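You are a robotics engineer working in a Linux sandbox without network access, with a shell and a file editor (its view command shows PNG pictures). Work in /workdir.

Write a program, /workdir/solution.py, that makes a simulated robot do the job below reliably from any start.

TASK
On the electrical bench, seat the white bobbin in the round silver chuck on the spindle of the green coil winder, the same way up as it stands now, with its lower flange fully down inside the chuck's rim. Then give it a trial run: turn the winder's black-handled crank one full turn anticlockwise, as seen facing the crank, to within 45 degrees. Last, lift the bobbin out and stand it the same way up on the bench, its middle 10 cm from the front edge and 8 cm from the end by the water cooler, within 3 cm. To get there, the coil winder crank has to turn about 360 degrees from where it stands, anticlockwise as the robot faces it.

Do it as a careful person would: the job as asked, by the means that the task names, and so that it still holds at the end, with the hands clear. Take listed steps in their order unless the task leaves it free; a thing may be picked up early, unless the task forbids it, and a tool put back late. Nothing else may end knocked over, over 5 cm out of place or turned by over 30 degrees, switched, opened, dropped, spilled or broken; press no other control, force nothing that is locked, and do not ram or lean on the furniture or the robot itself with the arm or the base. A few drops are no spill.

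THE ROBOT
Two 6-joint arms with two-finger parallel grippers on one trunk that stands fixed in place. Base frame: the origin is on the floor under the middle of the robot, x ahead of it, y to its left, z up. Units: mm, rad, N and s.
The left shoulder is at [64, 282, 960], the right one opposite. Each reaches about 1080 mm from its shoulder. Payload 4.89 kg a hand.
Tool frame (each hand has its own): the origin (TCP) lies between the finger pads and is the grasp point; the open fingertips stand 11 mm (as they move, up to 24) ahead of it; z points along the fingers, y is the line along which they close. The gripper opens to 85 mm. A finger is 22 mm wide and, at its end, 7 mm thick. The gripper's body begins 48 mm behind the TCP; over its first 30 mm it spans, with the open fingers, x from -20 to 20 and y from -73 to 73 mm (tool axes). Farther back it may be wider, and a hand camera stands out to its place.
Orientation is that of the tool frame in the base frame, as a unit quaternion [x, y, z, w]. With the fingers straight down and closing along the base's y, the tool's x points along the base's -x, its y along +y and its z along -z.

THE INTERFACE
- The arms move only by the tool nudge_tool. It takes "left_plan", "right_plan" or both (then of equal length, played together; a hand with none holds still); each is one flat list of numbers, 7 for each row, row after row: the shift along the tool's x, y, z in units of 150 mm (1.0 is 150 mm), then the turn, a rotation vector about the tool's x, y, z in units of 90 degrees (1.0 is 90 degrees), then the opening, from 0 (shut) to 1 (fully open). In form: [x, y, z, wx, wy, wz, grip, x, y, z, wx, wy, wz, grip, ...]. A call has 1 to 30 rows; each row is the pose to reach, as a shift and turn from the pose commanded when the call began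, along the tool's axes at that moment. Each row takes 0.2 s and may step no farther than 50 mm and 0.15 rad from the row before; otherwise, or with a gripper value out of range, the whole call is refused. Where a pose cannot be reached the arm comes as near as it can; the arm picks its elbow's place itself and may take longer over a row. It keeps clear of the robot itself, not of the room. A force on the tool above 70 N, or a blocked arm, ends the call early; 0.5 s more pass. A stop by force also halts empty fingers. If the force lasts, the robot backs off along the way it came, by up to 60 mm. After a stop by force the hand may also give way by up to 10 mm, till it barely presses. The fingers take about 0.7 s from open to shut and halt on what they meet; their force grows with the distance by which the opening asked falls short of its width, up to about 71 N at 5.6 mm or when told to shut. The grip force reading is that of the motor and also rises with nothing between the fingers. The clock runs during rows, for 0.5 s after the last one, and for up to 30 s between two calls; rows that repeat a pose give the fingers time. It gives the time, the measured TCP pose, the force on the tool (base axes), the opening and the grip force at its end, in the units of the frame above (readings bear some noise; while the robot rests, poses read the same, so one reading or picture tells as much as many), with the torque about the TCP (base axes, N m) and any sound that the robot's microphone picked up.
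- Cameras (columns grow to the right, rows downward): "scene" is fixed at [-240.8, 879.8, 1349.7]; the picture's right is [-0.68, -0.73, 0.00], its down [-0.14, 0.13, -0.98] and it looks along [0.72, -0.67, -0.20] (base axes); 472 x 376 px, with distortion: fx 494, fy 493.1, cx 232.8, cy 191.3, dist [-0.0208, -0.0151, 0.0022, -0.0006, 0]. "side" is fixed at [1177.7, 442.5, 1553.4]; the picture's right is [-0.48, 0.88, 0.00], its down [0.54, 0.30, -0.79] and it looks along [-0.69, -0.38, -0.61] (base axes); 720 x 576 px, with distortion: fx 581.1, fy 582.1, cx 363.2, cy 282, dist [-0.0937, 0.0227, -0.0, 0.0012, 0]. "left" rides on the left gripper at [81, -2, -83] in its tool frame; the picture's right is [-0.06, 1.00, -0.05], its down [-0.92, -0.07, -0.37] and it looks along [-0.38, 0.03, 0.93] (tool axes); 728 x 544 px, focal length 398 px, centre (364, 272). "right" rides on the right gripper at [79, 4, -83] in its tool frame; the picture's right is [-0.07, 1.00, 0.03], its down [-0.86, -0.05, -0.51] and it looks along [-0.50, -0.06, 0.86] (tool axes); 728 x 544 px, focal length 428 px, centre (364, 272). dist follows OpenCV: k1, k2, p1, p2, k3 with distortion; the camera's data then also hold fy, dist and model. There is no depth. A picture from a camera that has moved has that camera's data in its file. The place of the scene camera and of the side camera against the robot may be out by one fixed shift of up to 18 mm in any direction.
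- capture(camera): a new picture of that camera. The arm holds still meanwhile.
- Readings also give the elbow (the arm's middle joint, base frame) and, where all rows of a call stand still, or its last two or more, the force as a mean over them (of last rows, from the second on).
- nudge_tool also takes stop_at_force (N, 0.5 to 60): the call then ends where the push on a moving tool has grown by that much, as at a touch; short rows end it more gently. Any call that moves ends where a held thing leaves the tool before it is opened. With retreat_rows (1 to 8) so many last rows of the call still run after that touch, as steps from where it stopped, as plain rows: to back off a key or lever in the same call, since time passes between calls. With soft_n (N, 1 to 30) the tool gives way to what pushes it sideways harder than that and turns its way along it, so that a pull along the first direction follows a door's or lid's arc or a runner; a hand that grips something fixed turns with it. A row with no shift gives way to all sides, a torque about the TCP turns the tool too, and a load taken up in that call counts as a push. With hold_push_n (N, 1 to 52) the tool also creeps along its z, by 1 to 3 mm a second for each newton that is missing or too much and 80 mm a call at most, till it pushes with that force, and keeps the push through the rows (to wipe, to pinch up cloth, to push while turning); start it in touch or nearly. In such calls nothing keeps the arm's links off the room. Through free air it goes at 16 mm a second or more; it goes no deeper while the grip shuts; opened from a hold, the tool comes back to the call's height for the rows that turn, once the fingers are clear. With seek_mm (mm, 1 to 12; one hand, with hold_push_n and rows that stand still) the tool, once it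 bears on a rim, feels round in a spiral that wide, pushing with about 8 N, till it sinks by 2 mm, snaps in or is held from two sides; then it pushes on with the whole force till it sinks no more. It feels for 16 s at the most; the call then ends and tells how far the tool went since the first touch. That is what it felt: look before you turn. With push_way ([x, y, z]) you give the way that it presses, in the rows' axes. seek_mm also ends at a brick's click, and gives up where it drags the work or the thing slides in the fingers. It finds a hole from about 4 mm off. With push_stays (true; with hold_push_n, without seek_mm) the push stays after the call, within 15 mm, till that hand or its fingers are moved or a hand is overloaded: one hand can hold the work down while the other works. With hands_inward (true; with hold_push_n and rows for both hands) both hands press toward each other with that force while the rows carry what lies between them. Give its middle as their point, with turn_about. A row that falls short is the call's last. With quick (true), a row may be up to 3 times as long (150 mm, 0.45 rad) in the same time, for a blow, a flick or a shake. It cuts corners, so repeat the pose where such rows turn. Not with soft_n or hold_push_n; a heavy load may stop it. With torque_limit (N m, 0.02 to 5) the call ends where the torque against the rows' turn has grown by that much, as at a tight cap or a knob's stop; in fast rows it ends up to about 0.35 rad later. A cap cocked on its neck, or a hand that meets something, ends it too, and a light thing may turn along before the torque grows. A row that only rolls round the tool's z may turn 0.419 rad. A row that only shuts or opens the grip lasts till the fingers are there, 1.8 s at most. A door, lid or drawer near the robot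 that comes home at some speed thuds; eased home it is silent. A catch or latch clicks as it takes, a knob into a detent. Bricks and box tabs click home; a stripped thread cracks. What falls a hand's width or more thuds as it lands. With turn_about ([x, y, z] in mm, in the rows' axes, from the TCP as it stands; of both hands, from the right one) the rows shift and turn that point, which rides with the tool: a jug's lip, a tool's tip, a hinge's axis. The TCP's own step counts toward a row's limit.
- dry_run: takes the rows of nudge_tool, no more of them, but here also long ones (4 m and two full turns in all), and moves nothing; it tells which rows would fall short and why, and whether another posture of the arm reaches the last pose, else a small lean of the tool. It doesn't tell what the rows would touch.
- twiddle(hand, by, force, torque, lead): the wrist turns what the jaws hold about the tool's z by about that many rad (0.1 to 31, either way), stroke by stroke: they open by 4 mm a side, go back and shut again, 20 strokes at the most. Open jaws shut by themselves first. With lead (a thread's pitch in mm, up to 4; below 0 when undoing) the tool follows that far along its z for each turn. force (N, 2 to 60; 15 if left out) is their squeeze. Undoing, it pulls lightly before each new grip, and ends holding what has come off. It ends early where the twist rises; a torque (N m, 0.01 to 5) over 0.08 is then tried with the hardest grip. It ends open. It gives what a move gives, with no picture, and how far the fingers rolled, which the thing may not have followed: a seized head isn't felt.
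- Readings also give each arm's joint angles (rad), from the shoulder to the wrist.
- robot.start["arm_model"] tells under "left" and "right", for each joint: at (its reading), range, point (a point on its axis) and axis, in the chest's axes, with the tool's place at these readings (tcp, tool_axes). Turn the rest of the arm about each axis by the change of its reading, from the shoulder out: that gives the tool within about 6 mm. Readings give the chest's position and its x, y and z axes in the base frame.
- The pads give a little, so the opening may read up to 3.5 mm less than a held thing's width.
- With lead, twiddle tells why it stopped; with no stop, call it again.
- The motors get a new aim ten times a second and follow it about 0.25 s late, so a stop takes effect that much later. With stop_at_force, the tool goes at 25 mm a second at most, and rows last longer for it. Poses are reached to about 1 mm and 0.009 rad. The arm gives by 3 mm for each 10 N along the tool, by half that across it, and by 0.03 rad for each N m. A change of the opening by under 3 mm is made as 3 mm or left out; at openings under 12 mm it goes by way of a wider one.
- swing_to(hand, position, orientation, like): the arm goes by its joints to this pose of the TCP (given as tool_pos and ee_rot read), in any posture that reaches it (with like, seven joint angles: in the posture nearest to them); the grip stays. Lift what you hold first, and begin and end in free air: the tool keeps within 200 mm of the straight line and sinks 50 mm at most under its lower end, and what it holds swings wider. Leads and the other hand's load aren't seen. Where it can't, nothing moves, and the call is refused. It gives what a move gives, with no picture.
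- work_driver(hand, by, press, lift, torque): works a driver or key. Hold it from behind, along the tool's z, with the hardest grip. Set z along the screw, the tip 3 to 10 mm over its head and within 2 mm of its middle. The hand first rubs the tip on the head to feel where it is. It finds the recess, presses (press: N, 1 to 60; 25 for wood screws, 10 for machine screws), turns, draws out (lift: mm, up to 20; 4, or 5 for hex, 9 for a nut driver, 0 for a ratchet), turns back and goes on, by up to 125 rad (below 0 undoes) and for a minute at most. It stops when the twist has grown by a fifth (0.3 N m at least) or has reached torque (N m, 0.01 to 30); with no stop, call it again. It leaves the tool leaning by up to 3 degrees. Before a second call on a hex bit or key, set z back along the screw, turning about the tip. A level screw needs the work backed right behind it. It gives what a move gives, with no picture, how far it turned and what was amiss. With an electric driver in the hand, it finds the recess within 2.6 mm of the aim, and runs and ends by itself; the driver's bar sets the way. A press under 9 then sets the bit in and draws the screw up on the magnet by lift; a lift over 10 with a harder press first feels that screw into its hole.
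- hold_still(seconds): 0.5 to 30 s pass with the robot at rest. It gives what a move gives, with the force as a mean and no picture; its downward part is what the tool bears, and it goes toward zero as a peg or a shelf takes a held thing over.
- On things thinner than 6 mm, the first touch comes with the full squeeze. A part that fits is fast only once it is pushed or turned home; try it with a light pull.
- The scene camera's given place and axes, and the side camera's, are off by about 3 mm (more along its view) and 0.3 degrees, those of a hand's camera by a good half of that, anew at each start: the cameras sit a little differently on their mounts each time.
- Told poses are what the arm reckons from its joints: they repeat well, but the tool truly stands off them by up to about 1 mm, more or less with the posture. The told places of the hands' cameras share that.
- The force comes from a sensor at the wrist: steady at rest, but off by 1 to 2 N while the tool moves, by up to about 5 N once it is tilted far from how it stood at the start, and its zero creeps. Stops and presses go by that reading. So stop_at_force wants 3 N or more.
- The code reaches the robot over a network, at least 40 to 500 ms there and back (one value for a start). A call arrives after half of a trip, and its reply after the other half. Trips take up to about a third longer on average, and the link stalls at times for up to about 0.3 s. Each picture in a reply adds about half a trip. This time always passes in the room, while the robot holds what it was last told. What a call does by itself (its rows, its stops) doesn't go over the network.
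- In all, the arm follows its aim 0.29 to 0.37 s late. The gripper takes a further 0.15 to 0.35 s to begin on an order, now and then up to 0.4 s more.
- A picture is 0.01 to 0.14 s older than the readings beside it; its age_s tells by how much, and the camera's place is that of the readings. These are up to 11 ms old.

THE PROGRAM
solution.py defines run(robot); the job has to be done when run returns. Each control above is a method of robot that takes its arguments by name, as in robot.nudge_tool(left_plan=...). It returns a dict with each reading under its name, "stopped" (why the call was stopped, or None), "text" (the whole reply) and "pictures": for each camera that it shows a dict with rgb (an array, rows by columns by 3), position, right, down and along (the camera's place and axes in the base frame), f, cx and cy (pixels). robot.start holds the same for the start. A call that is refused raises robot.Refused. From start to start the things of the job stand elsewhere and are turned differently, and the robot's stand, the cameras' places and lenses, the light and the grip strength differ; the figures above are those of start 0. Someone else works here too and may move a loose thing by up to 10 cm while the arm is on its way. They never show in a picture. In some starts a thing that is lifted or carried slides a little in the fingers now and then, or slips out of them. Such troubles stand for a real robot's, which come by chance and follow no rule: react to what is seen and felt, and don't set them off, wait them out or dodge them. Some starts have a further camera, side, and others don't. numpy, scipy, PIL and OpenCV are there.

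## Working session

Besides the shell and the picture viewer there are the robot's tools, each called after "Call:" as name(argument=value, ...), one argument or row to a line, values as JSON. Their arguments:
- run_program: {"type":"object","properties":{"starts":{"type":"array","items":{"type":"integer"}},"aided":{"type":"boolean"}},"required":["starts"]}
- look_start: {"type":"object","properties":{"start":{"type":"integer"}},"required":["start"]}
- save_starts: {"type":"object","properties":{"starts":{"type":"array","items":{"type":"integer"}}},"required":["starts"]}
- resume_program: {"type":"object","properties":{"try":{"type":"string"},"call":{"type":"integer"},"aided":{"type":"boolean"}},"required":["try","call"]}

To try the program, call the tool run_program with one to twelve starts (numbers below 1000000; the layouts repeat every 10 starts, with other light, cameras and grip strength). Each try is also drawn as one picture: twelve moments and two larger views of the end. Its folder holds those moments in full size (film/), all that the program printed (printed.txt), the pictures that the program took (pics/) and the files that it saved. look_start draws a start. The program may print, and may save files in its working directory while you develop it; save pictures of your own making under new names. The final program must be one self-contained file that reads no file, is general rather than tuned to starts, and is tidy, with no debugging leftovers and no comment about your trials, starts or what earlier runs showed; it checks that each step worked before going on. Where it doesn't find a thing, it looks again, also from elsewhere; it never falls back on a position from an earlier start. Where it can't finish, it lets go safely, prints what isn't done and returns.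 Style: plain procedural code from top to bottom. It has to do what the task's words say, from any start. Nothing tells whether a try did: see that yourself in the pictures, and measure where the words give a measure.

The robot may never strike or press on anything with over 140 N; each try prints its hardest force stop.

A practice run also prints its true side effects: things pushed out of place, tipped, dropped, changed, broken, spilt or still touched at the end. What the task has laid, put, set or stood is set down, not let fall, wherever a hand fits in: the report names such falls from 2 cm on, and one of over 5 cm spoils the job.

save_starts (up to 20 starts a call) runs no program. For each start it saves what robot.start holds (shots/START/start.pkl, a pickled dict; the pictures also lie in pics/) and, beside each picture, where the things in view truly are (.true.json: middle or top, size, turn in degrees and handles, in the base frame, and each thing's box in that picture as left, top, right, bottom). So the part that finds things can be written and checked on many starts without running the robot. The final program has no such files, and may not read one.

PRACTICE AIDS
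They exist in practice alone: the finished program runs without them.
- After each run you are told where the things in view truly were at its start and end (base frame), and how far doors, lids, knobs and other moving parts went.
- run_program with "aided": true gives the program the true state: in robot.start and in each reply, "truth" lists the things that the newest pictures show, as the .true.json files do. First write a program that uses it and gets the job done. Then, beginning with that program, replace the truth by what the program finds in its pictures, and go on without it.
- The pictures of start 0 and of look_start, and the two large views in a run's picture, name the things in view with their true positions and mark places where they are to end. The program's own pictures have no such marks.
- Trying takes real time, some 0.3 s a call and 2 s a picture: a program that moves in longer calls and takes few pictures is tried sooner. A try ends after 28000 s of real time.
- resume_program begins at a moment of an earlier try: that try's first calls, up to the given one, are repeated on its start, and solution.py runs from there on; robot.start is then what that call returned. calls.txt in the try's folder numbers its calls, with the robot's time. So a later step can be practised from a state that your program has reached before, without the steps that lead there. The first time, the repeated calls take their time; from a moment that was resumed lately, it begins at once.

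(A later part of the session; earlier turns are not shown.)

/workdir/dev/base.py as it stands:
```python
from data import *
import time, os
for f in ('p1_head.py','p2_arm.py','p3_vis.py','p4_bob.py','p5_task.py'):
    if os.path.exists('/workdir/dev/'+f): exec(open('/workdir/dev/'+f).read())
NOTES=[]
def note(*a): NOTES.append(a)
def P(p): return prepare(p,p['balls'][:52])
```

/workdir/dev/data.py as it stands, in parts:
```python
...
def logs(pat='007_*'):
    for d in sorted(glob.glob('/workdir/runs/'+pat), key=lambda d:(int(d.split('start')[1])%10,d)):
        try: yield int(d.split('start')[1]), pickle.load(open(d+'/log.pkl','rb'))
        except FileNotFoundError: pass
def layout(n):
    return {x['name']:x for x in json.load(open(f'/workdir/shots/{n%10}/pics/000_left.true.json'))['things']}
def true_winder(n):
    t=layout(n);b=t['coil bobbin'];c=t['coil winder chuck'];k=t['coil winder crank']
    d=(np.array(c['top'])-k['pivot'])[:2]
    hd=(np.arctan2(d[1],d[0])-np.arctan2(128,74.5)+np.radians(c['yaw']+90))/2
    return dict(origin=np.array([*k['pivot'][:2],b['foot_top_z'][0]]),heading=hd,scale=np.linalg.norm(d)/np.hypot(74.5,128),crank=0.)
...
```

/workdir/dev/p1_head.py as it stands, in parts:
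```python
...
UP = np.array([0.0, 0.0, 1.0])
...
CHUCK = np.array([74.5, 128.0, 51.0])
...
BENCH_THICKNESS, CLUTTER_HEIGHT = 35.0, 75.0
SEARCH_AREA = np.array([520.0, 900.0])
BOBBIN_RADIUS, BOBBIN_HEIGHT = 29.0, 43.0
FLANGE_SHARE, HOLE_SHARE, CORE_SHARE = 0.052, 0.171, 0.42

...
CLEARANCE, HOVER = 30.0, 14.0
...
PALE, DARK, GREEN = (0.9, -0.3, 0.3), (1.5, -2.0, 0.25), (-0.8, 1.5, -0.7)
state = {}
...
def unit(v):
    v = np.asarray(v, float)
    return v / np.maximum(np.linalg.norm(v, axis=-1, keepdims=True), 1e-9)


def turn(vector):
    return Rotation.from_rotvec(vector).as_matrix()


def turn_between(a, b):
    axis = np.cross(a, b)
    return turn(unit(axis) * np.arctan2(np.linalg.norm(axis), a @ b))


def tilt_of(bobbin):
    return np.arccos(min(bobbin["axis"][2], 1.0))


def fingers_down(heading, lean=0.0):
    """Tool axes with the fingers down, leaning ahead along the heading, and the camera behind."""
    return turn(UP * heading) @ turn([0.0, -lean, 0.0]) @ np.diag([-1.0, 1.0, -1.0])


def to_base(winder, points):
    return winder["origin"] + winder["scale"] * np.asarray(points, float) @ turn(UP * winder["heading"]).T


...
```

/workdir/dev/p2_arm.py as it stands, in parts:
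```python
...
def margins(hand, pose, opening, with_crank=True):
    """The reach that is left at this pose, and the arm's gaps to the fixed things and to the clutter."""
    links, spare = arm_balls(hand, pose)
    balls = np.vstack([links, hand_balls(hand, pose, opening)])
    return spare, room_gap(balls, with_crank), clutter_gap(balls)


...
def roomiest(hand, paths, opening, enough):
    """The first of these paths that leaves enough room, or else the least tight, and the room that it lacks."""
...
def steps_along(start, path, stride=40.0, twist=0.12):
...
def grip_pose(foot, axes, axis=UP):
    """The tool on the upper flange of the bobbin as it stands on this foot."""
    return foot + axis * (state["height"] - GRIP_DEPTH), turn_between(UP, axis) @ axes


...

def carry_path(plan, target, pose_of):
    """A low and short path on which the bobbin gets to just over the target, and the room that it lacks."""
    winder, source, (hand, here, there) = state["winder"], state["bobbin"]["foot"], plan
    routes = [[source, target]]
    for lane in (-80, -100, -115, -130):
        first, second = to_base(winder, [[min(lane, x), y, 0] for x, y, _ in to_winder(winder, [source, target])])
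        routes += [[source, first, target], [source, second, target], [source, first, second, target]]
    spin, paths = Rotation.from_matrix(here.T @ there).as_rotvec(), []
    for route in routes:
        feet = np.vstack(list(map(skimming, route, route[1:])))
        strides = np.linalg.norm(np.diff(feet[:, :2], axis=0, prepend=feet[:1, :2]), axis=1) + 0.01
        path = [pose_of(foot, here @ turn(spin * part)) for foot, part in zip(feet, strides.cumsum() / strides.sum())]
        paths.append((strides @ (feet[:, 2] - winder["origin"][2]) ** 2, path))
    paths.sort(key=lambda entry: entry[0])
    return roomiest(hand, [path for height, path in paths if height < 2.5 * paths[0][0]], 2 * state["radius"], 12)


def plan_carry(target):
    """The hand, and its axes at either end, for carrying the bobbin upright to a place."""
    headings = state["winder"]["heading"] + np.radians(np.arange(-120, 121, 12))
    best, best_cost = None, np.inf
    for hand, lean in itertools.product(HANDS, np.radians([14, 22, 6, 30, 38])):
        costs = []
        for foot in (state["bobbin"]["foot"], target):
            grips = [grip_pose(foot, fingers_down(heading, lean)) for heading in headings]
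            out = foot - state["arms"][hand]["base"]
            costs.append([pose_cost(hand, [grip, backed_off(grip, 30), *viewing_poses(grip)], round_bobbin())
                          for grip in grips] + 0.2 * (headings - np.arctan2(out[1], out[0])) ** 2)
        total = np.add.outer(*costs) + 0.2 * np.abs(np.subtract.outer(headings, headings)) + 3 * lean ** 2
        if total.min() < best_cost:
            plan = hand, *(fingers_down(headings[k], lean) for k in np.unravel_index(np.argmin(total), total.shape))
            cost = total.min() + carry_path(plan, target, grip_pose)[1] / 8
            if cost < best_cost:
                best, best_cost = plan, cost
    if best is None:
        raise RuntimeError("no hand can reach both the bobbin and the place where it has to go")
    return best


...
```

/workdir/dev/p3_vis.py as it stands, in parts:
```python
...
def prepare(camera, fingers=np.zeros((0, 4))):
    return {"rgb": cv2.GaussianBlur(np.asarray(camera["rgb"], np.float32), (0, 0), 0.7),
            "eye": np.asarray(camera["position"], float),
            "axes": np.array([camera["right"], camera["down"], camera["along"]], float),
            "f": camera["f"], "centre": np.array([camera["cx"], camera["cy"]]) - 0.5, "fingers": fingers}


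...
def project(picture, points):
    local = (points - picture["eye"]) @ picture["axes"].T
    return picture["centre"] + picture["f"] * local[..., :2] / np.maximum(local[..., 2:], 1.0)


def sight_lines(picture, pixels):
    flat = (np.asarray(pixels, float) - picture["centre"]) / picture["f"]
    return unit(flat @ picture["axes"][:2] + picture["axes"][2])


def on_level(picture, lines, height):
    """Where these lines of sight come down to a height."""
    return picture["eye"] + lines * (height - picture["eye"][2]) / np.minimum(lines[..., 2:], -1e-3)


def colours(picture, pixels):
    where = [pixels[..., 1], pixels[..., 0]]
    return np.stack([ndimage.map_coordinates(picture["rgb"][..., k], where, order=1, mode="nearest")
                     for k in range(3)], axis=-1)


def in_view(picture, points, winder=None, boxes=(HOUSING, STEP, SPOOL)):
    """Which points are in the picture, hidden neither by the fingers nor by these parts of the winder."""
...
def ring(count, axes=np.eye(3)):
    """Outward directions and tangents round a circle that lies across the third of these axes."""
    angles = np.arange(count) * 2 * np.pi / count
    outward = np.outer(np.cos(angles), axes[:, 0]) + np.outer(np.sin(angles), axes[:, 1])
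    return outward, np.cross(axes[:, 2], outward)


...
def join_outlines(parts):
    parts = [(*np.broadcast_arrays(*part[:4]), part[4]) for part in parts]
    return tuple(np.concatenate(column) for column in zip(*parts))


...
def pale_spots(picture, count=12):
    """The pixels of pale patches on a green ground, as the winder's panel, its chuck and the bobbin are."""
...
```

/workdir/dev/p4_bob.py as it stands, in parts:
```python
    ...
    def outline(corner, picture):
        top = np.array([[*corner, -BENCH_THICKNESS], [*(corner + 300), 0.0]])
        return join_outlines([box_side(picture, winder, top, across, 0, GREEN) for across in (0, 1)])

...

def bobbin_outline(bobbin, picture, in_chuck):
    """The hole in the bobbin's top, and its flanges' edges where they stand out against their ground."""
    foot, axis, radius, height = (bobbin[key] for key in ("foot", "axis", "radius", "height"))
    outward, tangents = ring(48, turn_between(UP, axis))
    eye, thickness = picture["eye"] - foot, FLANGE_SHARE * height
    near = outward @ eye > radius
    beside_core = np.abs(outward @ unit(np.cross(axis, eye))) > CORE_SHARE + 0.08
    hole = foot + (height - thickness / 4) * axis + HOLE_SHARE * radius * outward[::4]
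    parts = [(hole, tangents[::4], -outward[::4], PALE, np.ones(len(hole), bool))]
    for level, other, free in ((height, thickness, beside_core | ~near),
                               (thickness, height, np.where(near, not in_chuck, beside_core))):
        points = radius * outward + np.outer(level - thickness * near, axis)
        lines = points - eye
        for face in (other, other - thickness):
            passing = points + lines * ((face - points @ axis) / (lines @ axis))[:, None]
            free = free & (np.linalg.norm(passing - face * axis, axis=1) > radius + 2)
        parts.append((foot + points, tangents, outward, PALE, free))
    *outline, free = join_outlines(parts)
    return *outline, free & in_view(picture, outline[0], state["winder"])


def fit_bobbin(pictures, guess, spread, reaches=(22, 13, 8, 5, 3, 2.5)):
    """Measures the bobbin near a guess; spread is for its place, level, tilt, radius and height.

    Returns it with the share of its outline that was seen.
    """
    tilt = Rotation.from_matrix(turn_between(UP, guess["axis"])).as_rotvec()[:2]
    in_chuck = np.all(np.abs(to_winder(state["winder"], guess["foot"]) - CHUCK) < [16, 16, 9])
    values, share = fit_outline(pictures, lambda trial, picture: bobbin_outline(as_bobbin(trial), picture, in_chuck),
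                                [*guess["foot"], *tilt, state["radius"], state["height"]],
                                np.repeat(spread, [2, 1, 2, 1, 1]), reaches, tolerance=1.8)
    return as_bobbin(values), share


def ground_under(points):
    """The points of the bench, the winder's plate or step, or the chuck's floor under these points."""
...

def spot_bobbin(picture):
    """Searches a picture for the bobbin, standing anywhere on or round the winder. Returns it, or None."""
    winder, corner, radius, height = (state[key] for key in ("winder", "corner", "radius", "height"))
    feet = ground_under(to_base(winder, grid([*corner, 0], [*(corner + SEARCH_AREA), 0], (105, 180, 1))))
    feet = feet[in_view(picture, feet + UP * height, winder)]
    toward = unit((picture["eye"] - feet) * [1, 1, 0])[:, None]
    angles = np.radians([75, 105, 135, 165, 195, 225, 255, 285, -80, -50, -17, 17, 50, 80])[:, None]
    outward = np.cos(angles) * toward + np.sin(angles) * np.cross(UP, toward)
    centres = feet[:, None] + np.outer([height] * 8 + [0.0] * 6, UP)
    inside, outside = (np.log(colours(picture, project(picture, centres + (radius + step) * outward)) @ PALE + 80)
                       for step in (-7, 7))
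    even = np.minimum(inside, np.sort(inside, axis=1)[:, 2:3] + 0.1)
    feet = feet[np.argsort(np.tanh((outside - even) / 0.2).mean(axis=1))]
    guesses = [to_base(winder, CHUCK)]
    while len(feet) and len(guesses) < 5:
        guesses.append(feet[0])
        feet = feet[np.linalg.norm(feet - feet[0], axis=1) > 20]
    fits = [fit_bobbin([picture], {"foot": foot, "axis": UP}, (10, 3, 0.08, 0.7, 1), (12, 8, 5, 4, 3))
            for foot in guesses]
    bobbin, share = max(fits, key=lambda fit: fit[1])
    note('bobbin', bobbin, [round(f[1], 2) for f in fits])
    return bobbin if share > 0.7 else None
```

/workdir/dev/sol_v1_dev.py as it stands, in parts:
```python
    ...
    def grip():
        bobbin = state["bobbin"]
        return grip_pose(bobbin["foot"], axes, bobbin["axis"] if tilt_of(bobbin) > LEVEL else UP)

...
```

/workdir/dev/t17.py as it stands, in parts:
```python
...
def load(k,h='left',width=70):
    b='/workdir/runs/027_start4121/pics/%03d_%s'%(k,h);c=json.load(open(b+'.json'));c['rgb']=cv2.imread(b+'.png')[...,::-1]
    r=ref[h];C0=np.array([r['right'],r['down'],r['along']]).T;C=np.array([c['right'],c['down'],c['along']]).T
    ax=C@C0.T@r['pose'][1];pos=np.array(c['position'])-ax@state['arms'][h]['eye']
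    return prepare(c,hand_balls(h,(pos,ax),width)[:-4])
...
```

View /tmp/a.png

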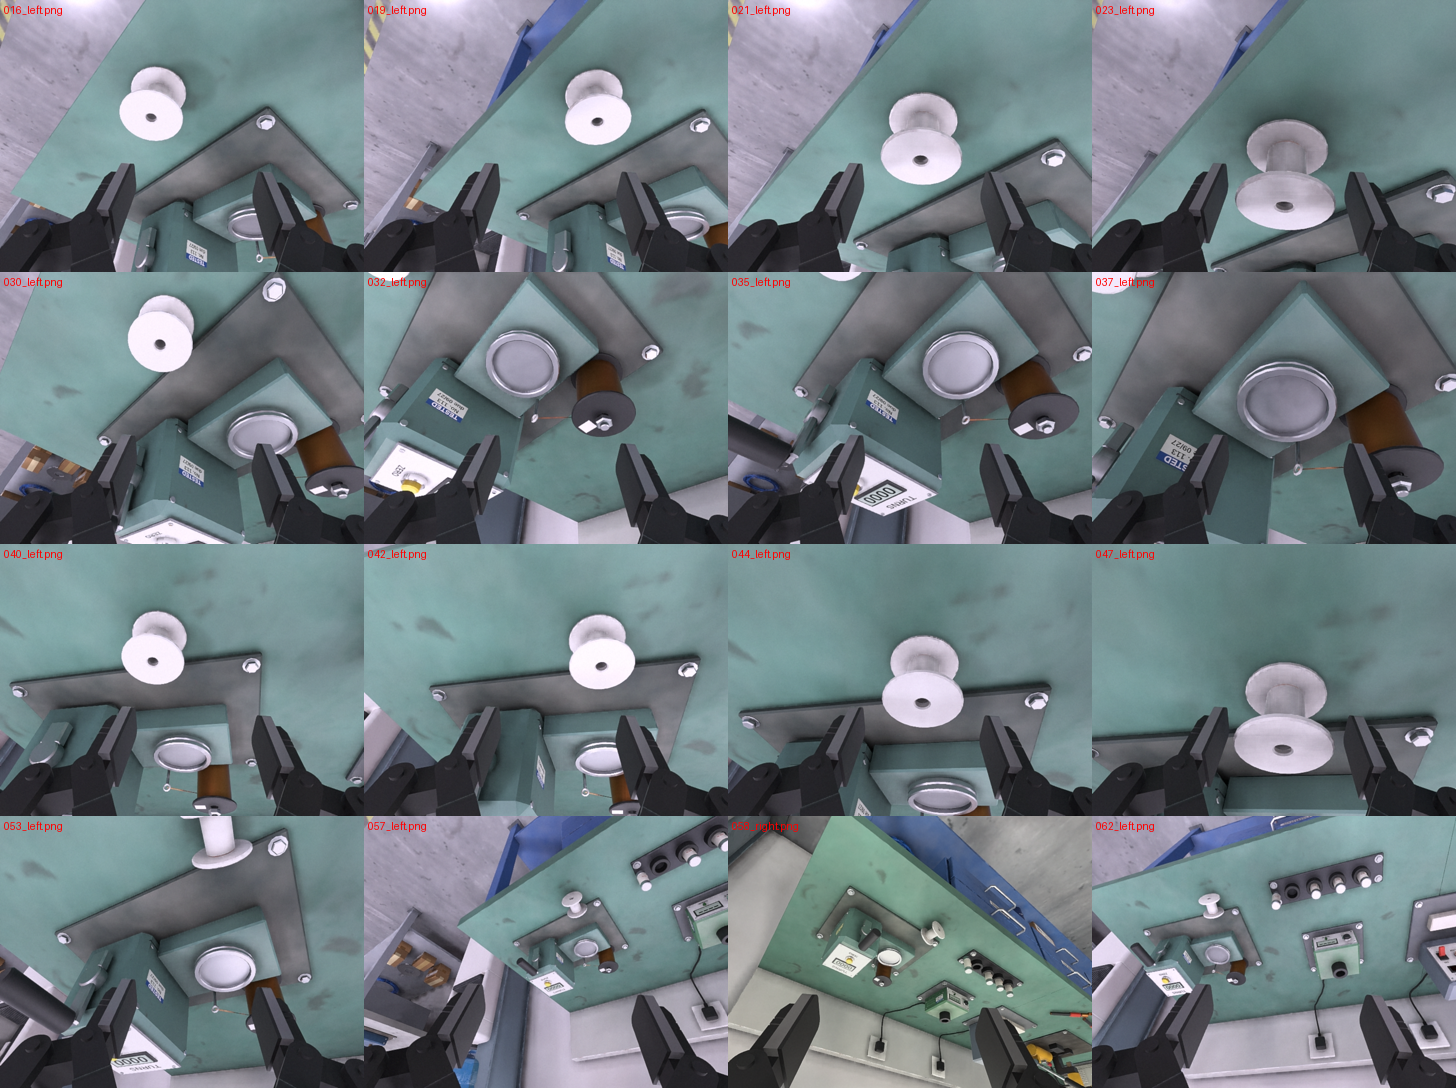

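View /tmp/b.png

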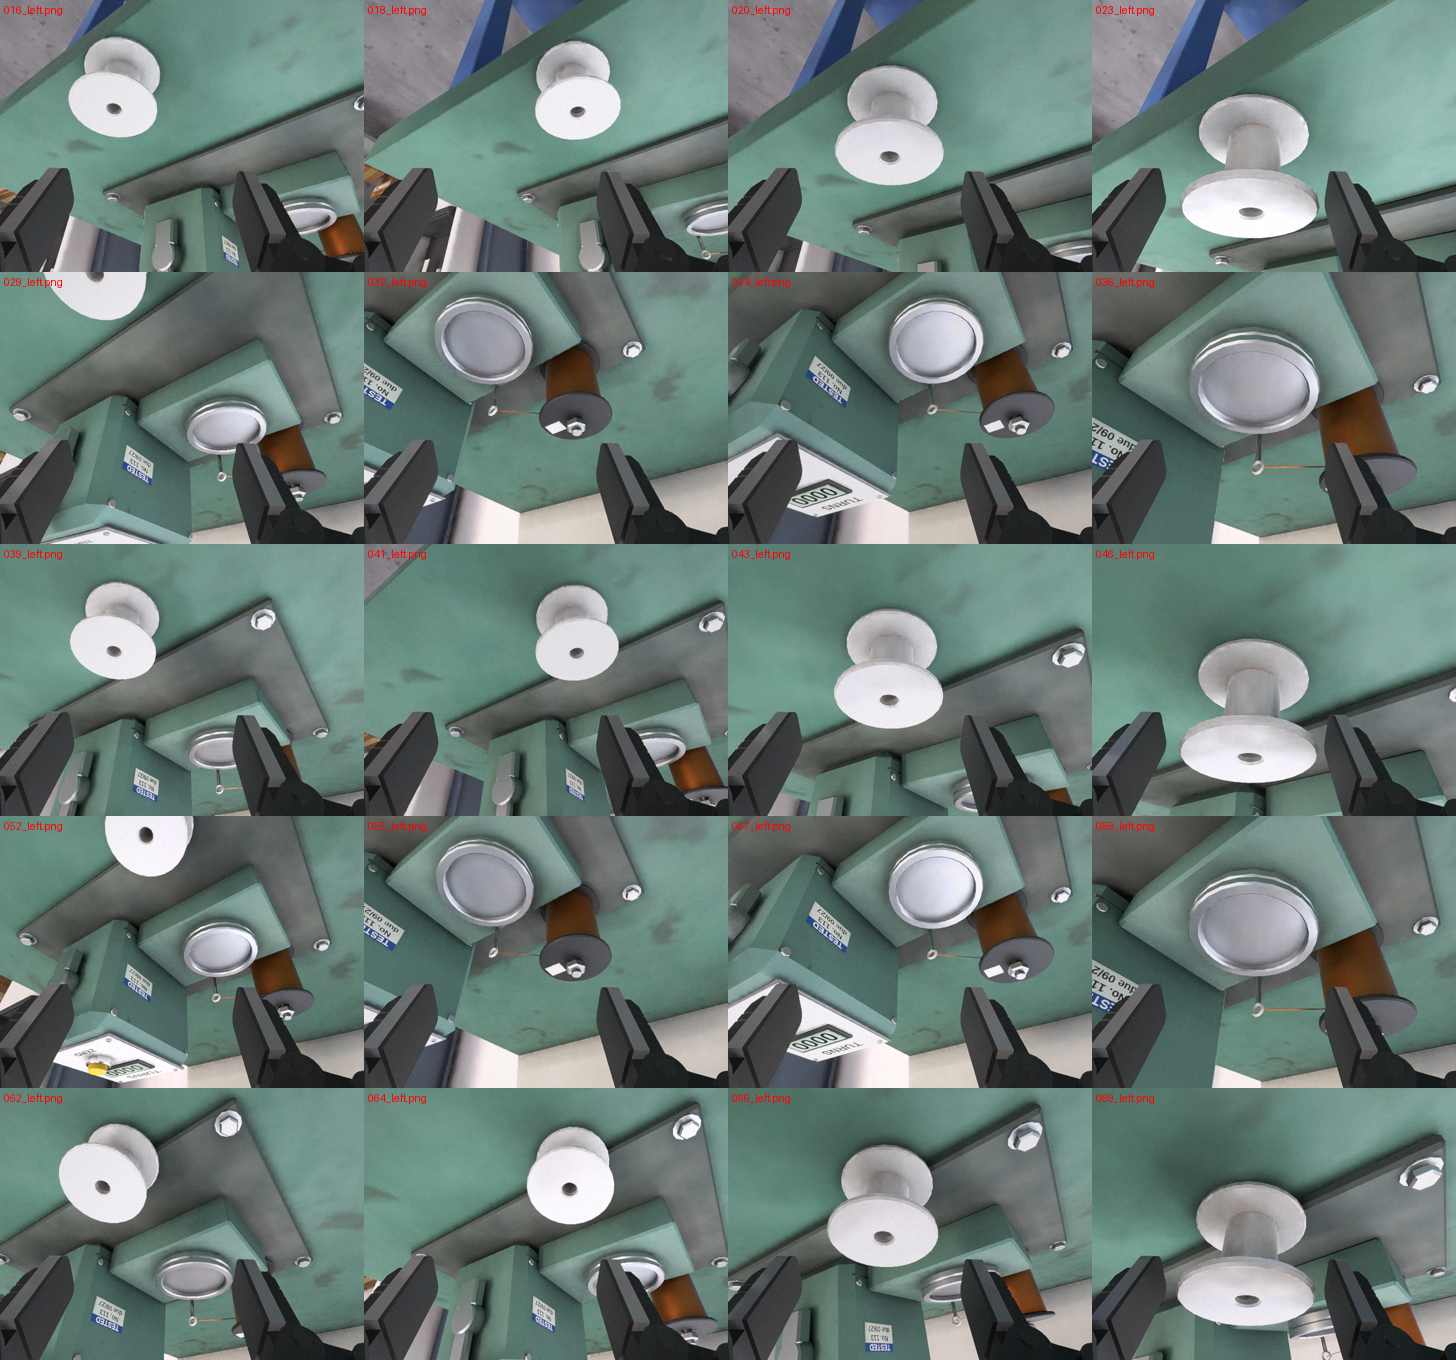

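```bash
cd /workdir/dev && python - <<'E'
import glob,json,os,numpy as np
from PIL import Image,ImageDraw
fs=[f for f in sorted(glob.glob('../runs/032_start669746/pics/*.png')) if int(os.path.basename(f)[:3])>=53]
W=280; im=Image.new('RGB',(5*W,2*W))
for k,f in enumerate(fs):
    c=json.load(open(f[:-3]+'json'))
    p=np.array([704,72,851.])-c['position']; z=p@c['along']
    u,v=c['cx']+c['f']*(p@c['right'])/z,c['cy']+c['f']*(p@c['down'])/z; r=c['f']*60/z
    t=Image.open(f).crop((int(u-r),int(v-r),int(u+r),int(v+r))).resize((W,W),Image.LANCZOS)
    ImageDraw.Draw(t).text((4,4),os.path.basename(f),fill=(255,0,0)); im.paste(t,(k%5*W,k//5*W))
im.save('/tmp/a.png')
E
cat p9_dev.py; cat build.sh; cat data.py; cat slips.py; cat f1.py; grep -n 'note(' p*_*.py | grep -v p9
```

```text
import pickle, time
LOG = []
def note(*a): LOG.append(dict(tag='note', what=a, clock=state.get('clock')))
_look = look
def look(robot, hand):
    import inspect
    r = robot.capture(camera=hand)
    fingers = hand_balls(hand, tool_pose(hand), state[hand + "_gripper_width"])[:-4]
    t = r.get('truth') or []; t = t['things'] if isinstance(t, dict) else t
    names = [f.function for f in inspect.stack(0)[1:5] if f.function not in ('look_from', '<listcomp>')]
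    LOG.append(dict(r["pictures"][hand], tag=names[0], hand=hand, pose=tool_pose(hand), balls=fingers, width=state[hand + "_gripper_width"], truth={x['name']: x for x in t},
                    st=pickle.loads(pickle.dumps({k: state.get(k) for k in ('winder', 'corner', 'bobbin', 'clutter', 'arms', 'in_hand', 'radius', 'height', 'sized', 'lookout', 'opening', 'left_tool_pos', 'right_tool_pos', 'left_ee_rot', 'right_ee_rot')})), clock=state.get('clock')))
    return prepare(r["pictures"][hand], fingers)
_move = move
def move(robot, hand, path, stride=40.0, aim=None, **limits):
    s = _move(robot, hand, path, stride, aim, **limits)
    LOG.append(dict(tag='move', hand=hand, path=path, stopped=s, end=tool_pose(hand), force=state[hand + '_ft_force'], width=state[hand + '_gripper_width'], clock=state['clock'], text=state['text'], joints=state[hand + '_joint angles']))
    return s
_run = run
def run(robot):
    t = time.process_time()
    try: _run(robot)
    finally:
        note('cpu', time.process_time() - t)
        pickle.dump(LOG, open('log.pkl', 'wb'))
cd /workdir/dev
cat p1_head.py p2_arm.py p3_vis.py p4_bob.py p5_task.py p9_dev.py $1 > ../solution.py
python -m py_compile ../solution.py && wc -l ../solution.py
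import pickle, glob, json, numpy as np, cv2
np.set_printoptions(precision=2, suppress=True, linewidth=220)
def logs(pat='007_*'):
    for d in sorted(glob.glob('/workdir/runs/'+pat), key=lambda d:(int(d.split('start')[1])%10,d)):
        try: yield int(d.split('start')[1]), pickle.load(open(d+'/log.pkl','rb'))
        except FileNotFoundError: pass
def layout(n):
    return {x['name']:x for x in json.load(open(f'/workdir/shots/{n%10}/pics/000_left.true.json'))['things']}
def true_winder(n):
    t=layout(n);b=t['coil bobbin'];c=t['coil winder chuck'];k=t['coil winder crank']
    d=(np.array(c['top'])-k['pivot'])[:2]
    hd=(np.arctan2(d[1],d[0])-np.arctan2(128,74.5)+np.radians(c['yaw']+90))/2
    return dict(origin=np.array([*k['pivot'][:2],b['foot_top_z'][0]]),heading=hd,scale=np.linalg.norm(d)/np.hypot(74.5,128),crank=0.)
def sheet(ims,cols,out='/workdir/pics/a.png'):
    ims=list(ims)
    while len(ims)%cols: ims.append(np.zeros_like(ims[0]))
    cv2.imwrite(out,np.vstack([np.hstack(ims[i:i+cols]) for i in range(0,len(ims),cols)])[...,::-1])
from base import *
import sys
for pat in sys.argv[1:]:
  for n,L in logs(pat):
    for i,p in enumerate(L):
        if p['tag']=='move' and p['stopped'] and 'left the tool' in p['stopped']:
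            T=true_winder(n)
            nxt=next(q for q in L[i:] if 'rgb' in q); prv=[q for q in L[:i] if 'rgb' in q][-1]
            b=nxt['truth'].get('coil bobbin',{}); a=prv['truth'].get('coil bobbin',{})
            print('==',pat,n,i,p['stopped'][:40],'scale %.2f'%T['scale'])
            print('  from',to_winder(T,a['centre']).round(),'hand stopped at',to_winder(T,p['end'][0]).round(),'lean %.0f'%np.degrees(np.arccos(-p['end'][1][2,2])),'bobbin now',to_winder(T,b['centre']).round() if b else None,b.get('tilt'))
            print('  ',[l for l in p['text'].split('\n') if 'sound' in l.lower() or 'thud' in l.lower()], [l for l in L[i+2]['text'].split('\n') if 'sound' in l.lower() or 'thud' in l.lower()])

# faults: strokes given up early
COUNT = {}
def nth(k):
    COUNT[k] = COUNT.get(k, 0) + 1; return COUNT[k]
ATTEMPTS = 14
_pc = push_crank
def push_crank(robot, hand, lean, stroke):
    _pc(robot, hand, lean, (min(stroke[0], state['winder']['crank'] + np.radians(45 if stroke[2] == 0 else 30)), *stroke[1:])); return False
_cc = check_crank
def check_crank(robot):
    a = np.degrees(state['winder']['crank']); _cc(robot)
    print('%.0f/%.0f/%.0f' % (a, np.degrees(state['winder']['crank']), [x for x in LOG if 'coil winder crank' in x.get('truth', {})][-1]['truth']['coil winder crank']['now']), end=' ')
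p3_vis.py:221:        note('winder', values, share, -unlikeness(values))
p3_vis.py:247:    note('crank', np.degrees(guesses[np.argmax(scores)]), np.degrees(values), share)
p3_vis.py:260:    note('chuck', values, values - guesses[0], share)
p4_bob.py:15:    note('corner', corner, share)
p4_bob.py:104:    note('bobbin', bobbin, [round(f[1], 2) for f in fits])
p5_task.py:68:    note('confirm', bobbin, share, bobbin["foot"] - known["foot"])
p5_task.py:79:    note('still', bobbin, share, bobbin["foot"] - state["bobbin"]["foot"])
p5_task.py:124:    note('grip', state[hand + "_gripper_width"], state[hand + "_gripper_force"])
p5_task.py:137:    note('held', bobbin, share, bobbin["foot"] - guesses[0]["foot"])
p5_task.py:152:    note('carry', stopped)
p5_task.py:173:    note('down', stopped, tool_pose(hand)[0] - pose[0] + UP * HOVER, state[hand + "_ft_force"])
p5_task.py:226:        note('push', np.degrees([sent, winder["crank"]]), state["lead"], state[hand + "_ft_force"], state[hand + "_gripper_width"], stopped)
p5_task.py:290:            note('seated', off, np.degrees(tilt_of(bobbin)))
p5_task.py:323:            note('stood', off, np.degrees(tilt_of(state["bobbin"])))
```

View /tmp/a.png

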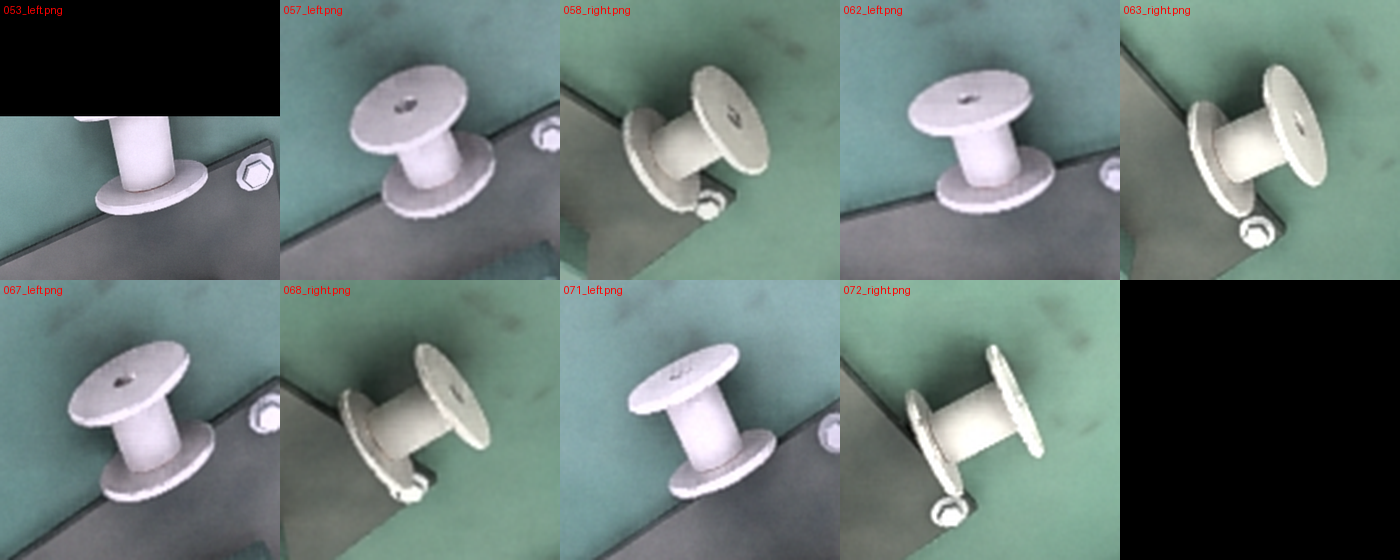

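```bash
cd /workdir/dev && python - <<'E'
import glob,json,os,numpy as np
from PIL import Image,ImageDraw
R='../runs/'
items=[(R+'032_start669746/pics/053_left.png',440,55),(R+'032_start669746/pics/023_left.png',390,300),(R+'032_start692079/pics/023_left.png',322,270),(R+'031_start53262/pics/108_left.png',352,330),
 (R+'031_start31040/pics/024_left.png',355,290),(sorted(glob.glob(R+'031_start42151/pics/*.png'))[12],360,290),(sorted(glob.glob(R+'031_start86595/pics/*.png'))[12],360,290),(sorted(glob.glob(R+'031_start64373/pics/*.png'))[12],360,290)]
W=350; im=Image.new('RGB',(4*W,2*W))
for k,(f,u,v) in enumerate(items):
    r=70
    t=Image.open(f).crop((int(u-r),int(v-r),int(u+r),int(v+r))).resize((W,W),Image.LANCZOS)
    ImageDraw.Draw(t).text((4,4),f[8:],fill=(255,0,0)); im.paste(t,(k%4*W,k//4*W))
im.save('/tmp/a.png')
E
python slips.py '0[12]*' '030*' 2>&1 | grep -v '^   \[' | paste - - | cut -c1-210 | sed 's/the held thing left the tool//; s/  */ /g' | tail -40; cat base.py; python -c "
from data import *
print(layout(6)['coil bobbin'])"
```

```text
== 0[12]* 130 101 stopped in row 14 (left hand): the held scale 1.00	 from [ 74. 128. 74.] hand stopped at [-67. 128. 66.] lean 14 bobbin now [-343. 36. -878.] 90
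== 0[12]* 4121 29 stopped in row 11 (left hand): the held scale 0.89	 from [-85. 197. 24.] hand stopped at [-17. 129. 86.] lean 14 bobbin now [-65. 137. 28.] 11
== 0[12]* 143 29 stopped in row 14 (left hand): the held scale 0.87	 from [-157. 166. 22.] hand stopped at [-22. 131. 112.] lean 22 bobbin now [-40. 130. 31.] 0
== 0[12]* 143 54 stopped in row 12 (left hand): the held scale 0.87	 from [-40. 130. 31.] hand stopped at [ 16. 131. 204.] lean 22 bobbin now [-11. 84. 31.] 0
== 0[12]* 134 101 stopped in row 28 (left hand): the held scale 0.91	 from [ 75. 127. 74.] hand stopped at [-130. 12. 73.] lean 14 bobbin now [-122. 22. 23.] 0
== 0[12]* 25 31 stopped in row 9 (left hand): the held t scale 0.98	 from [-97. 277. 22.] hand stopped at [-17. 210. 68.] lean 22 bobbin now [-64. 240. 27.] 11
== 0[12]* 169 29 stopped in row 14 (left hand): the held scale 0.97	 from [-162. 68. 23.] hand stopped at [-19. 126. 70.] lean 22 bobbin now [-71. 134. 23.] 0
== 0[12]* 169 54 stopped in row 6 (left hand): the held t scale 0.97	 from [-71. 134. 23.] hand stopped at [-18. 130. 77.] lean 22 bobbin now [-73. 146. 23.] 0
== 0[12]* 169 79 stopped in row 11 (left hand): the held scale 0.97	 from [-73. 146. 23.] hand stopped at [ 32. 130. 117.] lean 22 bobbin now [-24. 135. 31.] 0
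== 030* 4121 29 stopped in row 12 (left hand): the held scale 0.89	 from [-85. 197. 24.] hand stopped at [ 31. 146. 126.] lean 14 bobbin now [-62. 130. 28.] 11
from data import *
import time, os
for f in ('p1_head.py','p2_arm.py','p3_vis.py','p4_bob.py','p5_task.py'):
    if os.path.exists('/workdir/dev/'+f): exec(open('/workdir/dev/'+f).read())
NOTES=[]
def note(*a): NOTES.append(a)
def P(p): return prepare(p,p['balls'][:52])
{'name': 'coil bobbin', 'centre': [652.0, 62.0, 846.0], 'size': [51.0, 51.0, 41.0], 'yaw': 10.0, 'tilt': 0, 'foot_top_z': [826.0, 866.0], 'box': [246, 290, 306, 355]}
```

View /tmp/a.png

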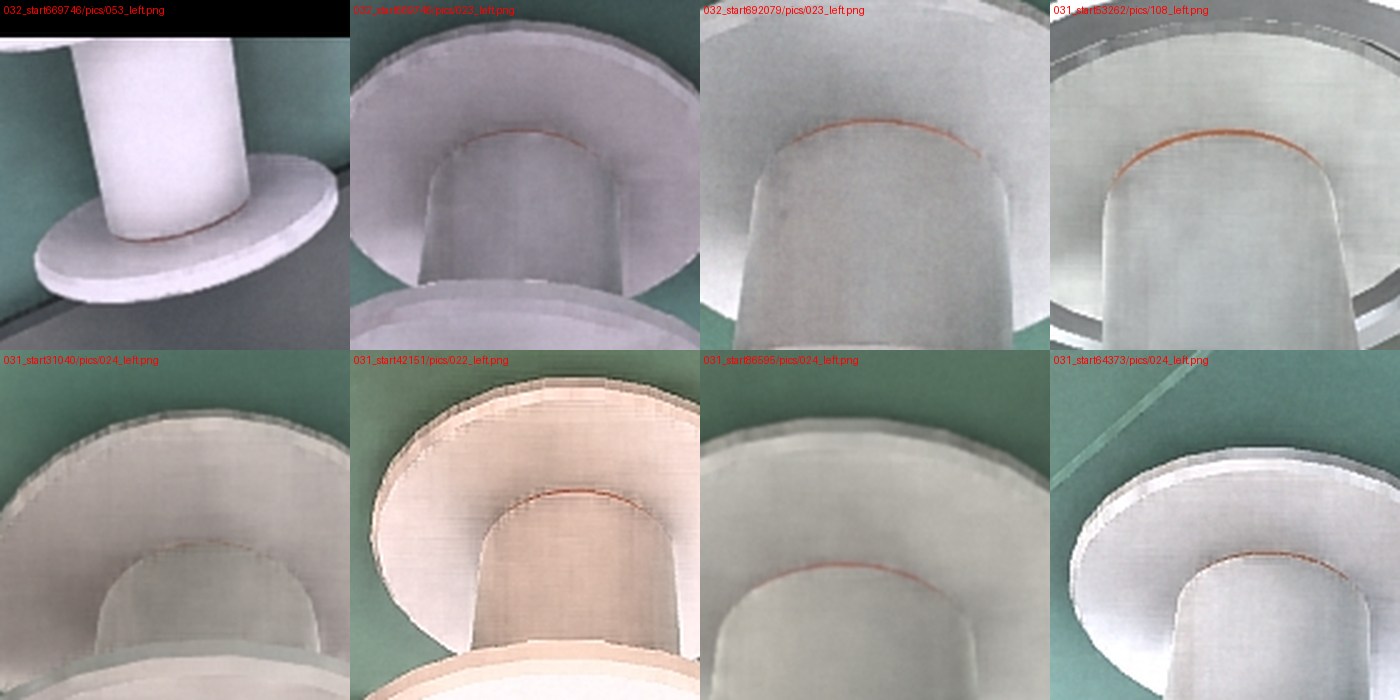

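```bash
cd /workdir/dev && mkdir -p v2 && cp p?_*.py v2/ && python - <<'E'
s=open('p4_bob.py').read()
a=s.index('def bobbin_outline'); b=s.index('def fit_bobbin')
s=s[:a]+'''def bobbin_outline(bobbin, picture, in_chuck):
    """The hole in the bobbin's end, and its flanges' edges where they stand out against their ground."""
    foot, axis, radius, height = (bobbin[key] for key in ("foot", "axis", "radius", "height"))
    outward, tangents = ring(48, turn_between(UP, axis))
    eye, half = picture["eye"] - foot, FLANGE_SHARE * height / 2
    near = outward @ eye > radius
    beside_core = np.abs(outward @ unit(np.cross(axis, eye))) > CORE_SHARE + 0.08
    hole = foot + (height - half / 2 if eye @ axis > 0 else half / 2) * axis + HOLE_SHARE * radius * outward[::4]
    end_on = abs(unit(eye - axis * height / 2) @ axis) > 0.4
    parts = [(hole, tangents[::4], -outward[::4], PALE, np.full(len(hole), end_on))]
    for level, other, sunk in ((height - half, half, False), (half, height - half, in_chuck)):
        side = np.sign(eye @ axis - level)
        free = (beside_core | (near == (side * (other - level) > 0))) & ~(near & sunk)
        points = radius * outward + np.outer(level + side * np.where(near, -half, half), axis)
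        lines = points - eye
        for face in (other + half, other - half):
            passing = points + lines * ((face - points @ axis) / (lines @ axis))[:, None]
            free = free & (np.linalg.norm(passing - face * axis, axis=1) > radius + 2)
        parts.append((foot + points, tangents, outward, PALE, free))
    *outline, free = join_outlines(parts)
    return *outline, free & in_view(picture, outline[0], state["winder"])


'''+s[b:]
a=s.index('    fits = [fit_bobbin([picture], {"foot": foot, "axis": UP}')
s=s[:a]+'''    for axes, rise in (([UP], height / 2), (ring(16)[0][:8], radius)):
        fits = [fit_bobbin([picture], {"foot": place + UP * rise - axis * height / 2, "axis": axis},
                           (10, 3, 0.08, 0.7, 1), (12, 8, 5, 4, 3)) for place in guesses for axis in axes]
        bobbin, share = max(fits, key=lambda fit: fit[1])
        note('bobbin', bobbin, sorted([round(f[1], 2) for f in fits])[::-1][:5])
        if share > 0.7:
            return bobbin
    return None
'''
s=s.replace('the bobbin, standing anywhere on or round the winder.','the bobbin, standing or lying on or round the winder.')
open('p4_bob.py','w').write(s)
E
cat > t19.py <<'E'
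from base import *
from PIL import Image
T=true_winder(6)
state.update(winder=T,corner=np.array([-185.,-190.]),radius=25.5,height=40.)
for f in [f for f in sorted(glob.glob('../runs/032_start669746/pics/*.png')) if int(os.path.basename(f)[:3])>=47]:
    c=json.load(open(f[:-3]+'json')); c['rgb']=np.array(Image.open(f).convert('RGB'))
    t=time.time(); b=spot_bobbin(prepare(c)); n=NOTES[-1]
    print(os.path.basename(f),b is not None,n[1]['foot']+n[1]['axis']*20,n[1]['axis'],np.array(n[2]),'%.1fs'%(time.time()-t))
E
python t19.py; python - <<'E'
import pickle
s=pickle.load(open('/workdir/shots/0/start.pkl','rb'));print(s['arm_model']['left']['range'])
E
```

```text
047_left.png True [703.92  33.32 845.35] [-0.01  0.    1.  ] [0.89 0.13 0.   0.   0.  ] 0.1s
053_left.png False [828.77  35.91 897.57] [ 1.   -0.07  0.03] [0.41 0.35 0.31 0.31 0.3 ] 0.9s
057_left.png True [704.98  72.33 850.93] [ 0.99 -0.12 -0.  ] [1.   1.   0.54 0.49 0.49] 1.1s
058_right.png False [876.51 348.39 847.17] [ 0.39  0.92 -0.04] [0.58 0.54 0.52 0.47 0.46] 1.1s
062_left.png False [928.93 319.85 849.94] [ 0.02  1.   -0.06] [0.57 0.52 0.49 0.45 0.44] 1.1s
063_right.png False [934.99 340.59 851.64] [-0.38  0.92 -0.02] [0.59 0.58 0.56 0.55 0.53] 1.1s
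067_left.png True [705.14  71.92 850.65] [ 0.99 -0.13 -0.02] [0.97 0.97 0.54 0.51 0.5 ] 1.1s
068_right.png False [1038.36  564.28  849.54] [-0.91  0.4  -0.14] [0.6  0.6  0.6  0.59 0.49] 1.1s
071_left.png False [828.61  41.95 893.22] [-0.68  0.72 -0.14] [0.53 0.5  0.5  0.47 0.47] 1.1s
072_right.png False [830.8   17.83 894.47] [-0.71  0.7  -0.1 ] [0.51 0.5  0.46 0.45 0.45] 1.1s
[[-2.96706, 2.96706], [-1.65806, 1.95477], [0.0, 0.0], [0.03491, 2.86234], [-1.15192, 4.76475], [-2.96706, 2.96706], [-3.05433, 3.05433]]
```

```bash
cd /workdir/dev && python - <<'E'
s=open('p4_bob.py').read(); o=open('v2/p4_bob.py').read()
s=s[:s.index('def spot_bobbin')]+o[o.index('def spot_bobbin'):].rstrip('\n')+'''


def spot_fallen(picture):
    """Searches a picture for the bobbin lying on its side. Returns it, with either end as its foot, or None."""
    winder, radius, height = (state[key] for key in ("winder", "radius", "height"))
    patches = on_level(picture, sight_lines(picture, pale_spots(picture)), winder["origin"][2] + radius)
    guesses = [{"foot": place + UP * radius - axis * height / 2, "axis": axis}
               for place in (to_base(winder, CHUCK), *ground_under(patches)) for axis in ring(16)[0][:8]]
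    bobbin, share = max((fit_bobbin([picture], guess, (10, 3, 0.15, 0.7, 1)) for guess in guesses),
                        key=lambda fit: fit[1])
    note('fallen', bobbin, share)
    return bobbin if share > 0.8 else None
'''
open('p4_bob.py','w').write(s)
E
sed -i 's/b=spot_bobbin/b=spot_fallen/; s/np.array(n\[2\])/np.round(n[2],2)/' t19.py; python t19.py
```

```text
047_left.png False [724.67 107.09 846.34] [ 0.98  0.06 -0.2 ] 0.3 2.0s
053_left.png True [704.9   72.35 850.79] [ 0.99 -0.15 -0.03] 0.98 1.9s
057_left.png True [705.13  72.27 850.85] [ 0.99 -0.15 -0.01] 1.0 2.6s
058_right.png True [704.84  70.46 850.81] [-0.99  0.16  0.01] 0.98 2.8s
062_left.png True [704.19  72.92 850.82] [ 0.99 -0.16 -0.02] 1.0 2.7s
063_right.png True [706.22  72.43 850.24] [ 0.99 -0.13 -0.03] 1.0 2.7s
067_left.png True [704.89  71.92 851.05] [ 0.99 -0.13 -0.02] 0.98 2.5s
068_right.png True [705.89  69.39 850.34] [ 0.99 -0.13 -0.02] 0.89 2.6s
071_left.png True [705.02  72.26 850.5 ] [ 0.99 -0.16 -0.04] 1.0 2.4s
072_right.png True [706.94  71.43 849.84] [ 0.99 -0.13 -0.04] 1.0 3.0s
```

```bash
cd /workdir/dev && python - <<'E'
def sub(f,*pairs):
    s=open(f).read()
    for a,b in pairs:
        assert s.count(a)==1,(f,a,s.count(a)); s=s.replace(a,b)
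    open(f,'w').write(s)
sub('p1_head.py',('''def fingers_down(''','''def has_fallen(bobbin):
    return tilt_of(bobbin) > np.radians(40)


def fingers_down('''),('''SEARCH_AREA = np.array([520.0, 900.0])
''','''SEARCH_AREA = np.array([520.0, 900.0])
BEFORE_CHUCK = np.array([-90.0, 110.0, 0.0])
'''))
sub('p2_arm.py',('''def carry_path(plan''','''def righting_paths(grip, end):
    """Ways to lift a fallen bobbin and turn it upright, the lowest first."""
    paths = []
    for rise in (CLEARANCE, 60, 100):
        first, last = (np.append(position[:2], grip[0][2] + rise) for position, _ in (grip, end))
        paths += [[grip, (first, grip[1]), (middle, grip[1]), (np.maximum(last, end[0]), end[1]), end]
                  for middle in (last, first)]
    return paths


def carry_path(plan'''),
('''    routes = [[source, target]]
''','''    if has_fallen(state["bobbin"]):
        ends = grip_pose(source, here, state["bobbin"]["axis"]), pose_of(target + UP * HOVER, there)
        return roomiest(hand, righting_paths(*ends), 2 * state["radius"], 12)
    routes = [[source, target]]
'''),
('''    """The hand, and its axes at either end, for carrying the bobbin upright to a place."""
    headings = state["winder"]["heading"] + np.radians(np.arange(-120, 121, 12))
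''','''    """The hand, and its axes about an upright bobbin at either end, for standing the bobbin in a place.

    A fallen bobbin has to be turned by a right angle, so the hand leans far over at both ends.
    """
    bobbin = state["bobbin"]
    leans, widest = ([38, 45, -52, -62, -72], 168) if has_fallen(bobbin) else ([14, 22, 6, 30, 38], 120)
    headings = state["winder"]["heading"] + np.radians(np.arange(-widest, widest + 1, 12))
'''),
('np.radians([14, 22, 6, 30, 38])):','np.radians(leans)):'),
('''        for foot in (state["bobbin"]["foot"], target):
            grips = [grip_pose(foot, fingers_down(heading, lean)) for''','''        for foot, axis in ((bobbin["foot"], bobbin["axis"]), (target, UP)):
            grips = [grip_pose(foot, fingers_down(heading, lean), axis) for'''))
open('p4_bob.py','a').write('''

def copper(picture, end, axis):
    """How red the brightest line is that runs round the bobbin's core, just inside the flange at this end."""
    outward = ring(120, turn_between(UP, axis))[0]
    facing = outward[np.argsort(outward @ (end - picture["eye"]))[:30]]
    levels = FLANGE_SHARE * state["height"] + np.arange(-3, 4, 0.2)
    arcs = end + levels[:, None, None] * axis + CORE_SHARE * state["radius"] * facing
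    red = (np.log(colours(picture, project(picture, arcs)) + 20) @ [1.0, -0.5, -0.5]).mean(axis=1)
    return (red[6:-6] - np.maximum(red[:-12], red[12:])).max()
''')
E
cat > t20.py <<'E'
from base import *
import sys
R=[]
for pat in sys.argv[1:]:
  for n,L in logs(pat):
    ps=[p for p in L if p['tag']=='pick_up'][:2]
    row=[]
    for p in ps:
        state.update(p['st']); b=state['bobbin']
        row+=[copper(P(p),b['foot'],b['axis'])]
    row+=[copper(P(p),b['foot']+7*b['axis'],b['axis'])]
    if len(row)==3: R.append([n,*1000*np.array(row)])
R=np.array(R); print(len(R)); print(R[np.argsort(R[:,2])][:10].round()); print(np.percentile(R[:,1:],[0,5,50,95,100],axis=0).round())
E
python t20.py '02[4569]_*' '030*'
```

```text
32
[[ 154.    1.   11.    2.]
 [ 177.    2.   11.    1.]
 [ 160.    2.   15.    1.]
 [ 117.    1.   18.    1.]
 [ 174.    1.   18.    0.]
 [2977.    1.   25.    1.]
 [2644.    2.   26.    1.]
 [2644.    0.   30.    1.]
 [2866.    7.   37.    1.]
 [ 172.    2.   40.    0.]]
[[  0.  11.  -1.]
 [  1.  13.  -1.]
 [ 11.  59.   1.]
 [ 34. 118.   2.]
 [ 42. 121.   3.]]
```

```bash
cd /workdir/dev && nproc && cat > t21.py <<'E'
from base import *
import sys, multiprocessing as mp
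S={n%10:[p for p in L if p['tag']=='pick_up'][0]['st'] for n,L in logs('029_*')}
def job(a):
    n,xy=a; state.update(S[n]); W=state['winder']; out=[]
    for deg in range(0,360,30):
        ax=turn(UP*(W['heading']+np.radians(deg)))[:,0]
        state['bobbin']=dict(foot=ground_under(to_base(W,[*xy,0]))+UP*state['radius']-ax*state['height']/2,axis=ax)
        tg=to_base(W,BEFORE_CHUCK)
        try:
            plan=plan_carry(tg); path,lack=carry_path(plan,tg,grip_pose)
            m=np.array([margins(plan[0],p,2*state['radius']) for p in steps_along(path[0],path[1:],10)]).min()
            out.append('%s%3.0f/%3.0f'%(plan[0][0],-np.degrees(np.arcsin(plan[1][2,0])),m))
        except RuntimeError: out.append('   --   ')
    return f'{n} {str(xy):12s} '+' '.join(out)
with mp.Pool(4) as pool:
    for r in pool.map(job,[(n,xy) for n in (0,1,3,6) for xy in ((-72,165),(-5,130),(-110,30),(-100,-90),(60,240))]): print(r)
E
time OMP_NUM_THREADS=1 python t21.py
```

```text
2
0 (-72, 165)      --    l 38/ 11 l 38/ 10 l 38/  9 l 38/ 10 r 38/ 13 l-52/ 15 l 38/ 13 l 45/  9    --       --       --   
0 (-5, 130)       --       --       --       --       --    r 38/  8 l-52/ 10    --       --       --       --       --   
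0 (-110, 30)      --       --    l-52/-74 l 38/ 13 r 38/ 17 r 38/ 13 l-52/ 15 l 38/ 13 l 38/ 15 r 38/-11    --       --   
0 (-100, -90)     --       --       --       --       --    r 38/ 13 l-52/ 15 l 38/ 13 l 38/  3 r 38/ -9 r 38/-11    --   
0 (60, 240)       --       --    l 38/ 11 l 38/ 11 l 45/ 10 l-52/  5    --       --       --       --       --       --   
1 (-72, 165)      --       --       --       --       --    l 38/  9 l-52/ 10 l-52/  7    --       --       --       --   
1 (-5, 130)       --       --       --       --       --       --       --       --       --       --       --       --   
1 (-110, 30)      --       --       --    l 38/  9 l 38/ 12 r 38/  9 l-52/ 10 l-52/  7 l-52/ -9 l 38/-10    --       --   
1 (-100, -90)     --       --       --       --       --    r 38/  9 l-52/ 10 l-52/  7 l 38/ -8 l 38/ -8 l 38/ -8 l-72/ -9
1 (60, 240)       --       --       --       --       --       --       --       --       --       --       --       --   
3 (-72, 165)      --       --       --       --       --    r 38/  9 l-52/ 10 l 38/  9    --       --       --       --   
3 (-5, 130)       --       --       --       --       --       --       --       --       --       --       --       --   
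3 (-110, 30)      --       --       --    l 38/  9 r 38/ 12 r 38/  9 l-52/ 10 l 38/  9 r 38/ -1 r 38/-10    --       --   
3 (-100, -90)     --       --       --       --       --    r 38/  9 r-52/ 10 l 38/  9 r 38/ -1 r 38/ -8 r-72/ -8    --   
3 (60, 240)       --       --       --    l 38/  6    --       --       --       --       --       --       --       --   
6 (-72, 165)      --       --       --       --       --    r 38/  9 l-52/ 11 l 38/  9    --       --       --       --   
6 (-5, 130)       --       --       --       --       --       --    l-52/  6    --       --       --       --       --   
6 (-110, 30)      --       --       --    r 38/  9 r 38/ 12 r 38/  9 l-52/ 11 l 38/  9 l 38/  4 r 38/ -9    --       --   
6 (-100, -90)     --       --       --       --       --    r 38/  9 l-52/ 11 l 38/  9 r 38/  2 r 38/ -8 r 38/ -8    --   
6 (60, 240)       --       --       --    l 38/  7    --       --       --       --       --       --       --       --   
real	0m34.726s
user	1m7.849s
sys	0m0.205s
```

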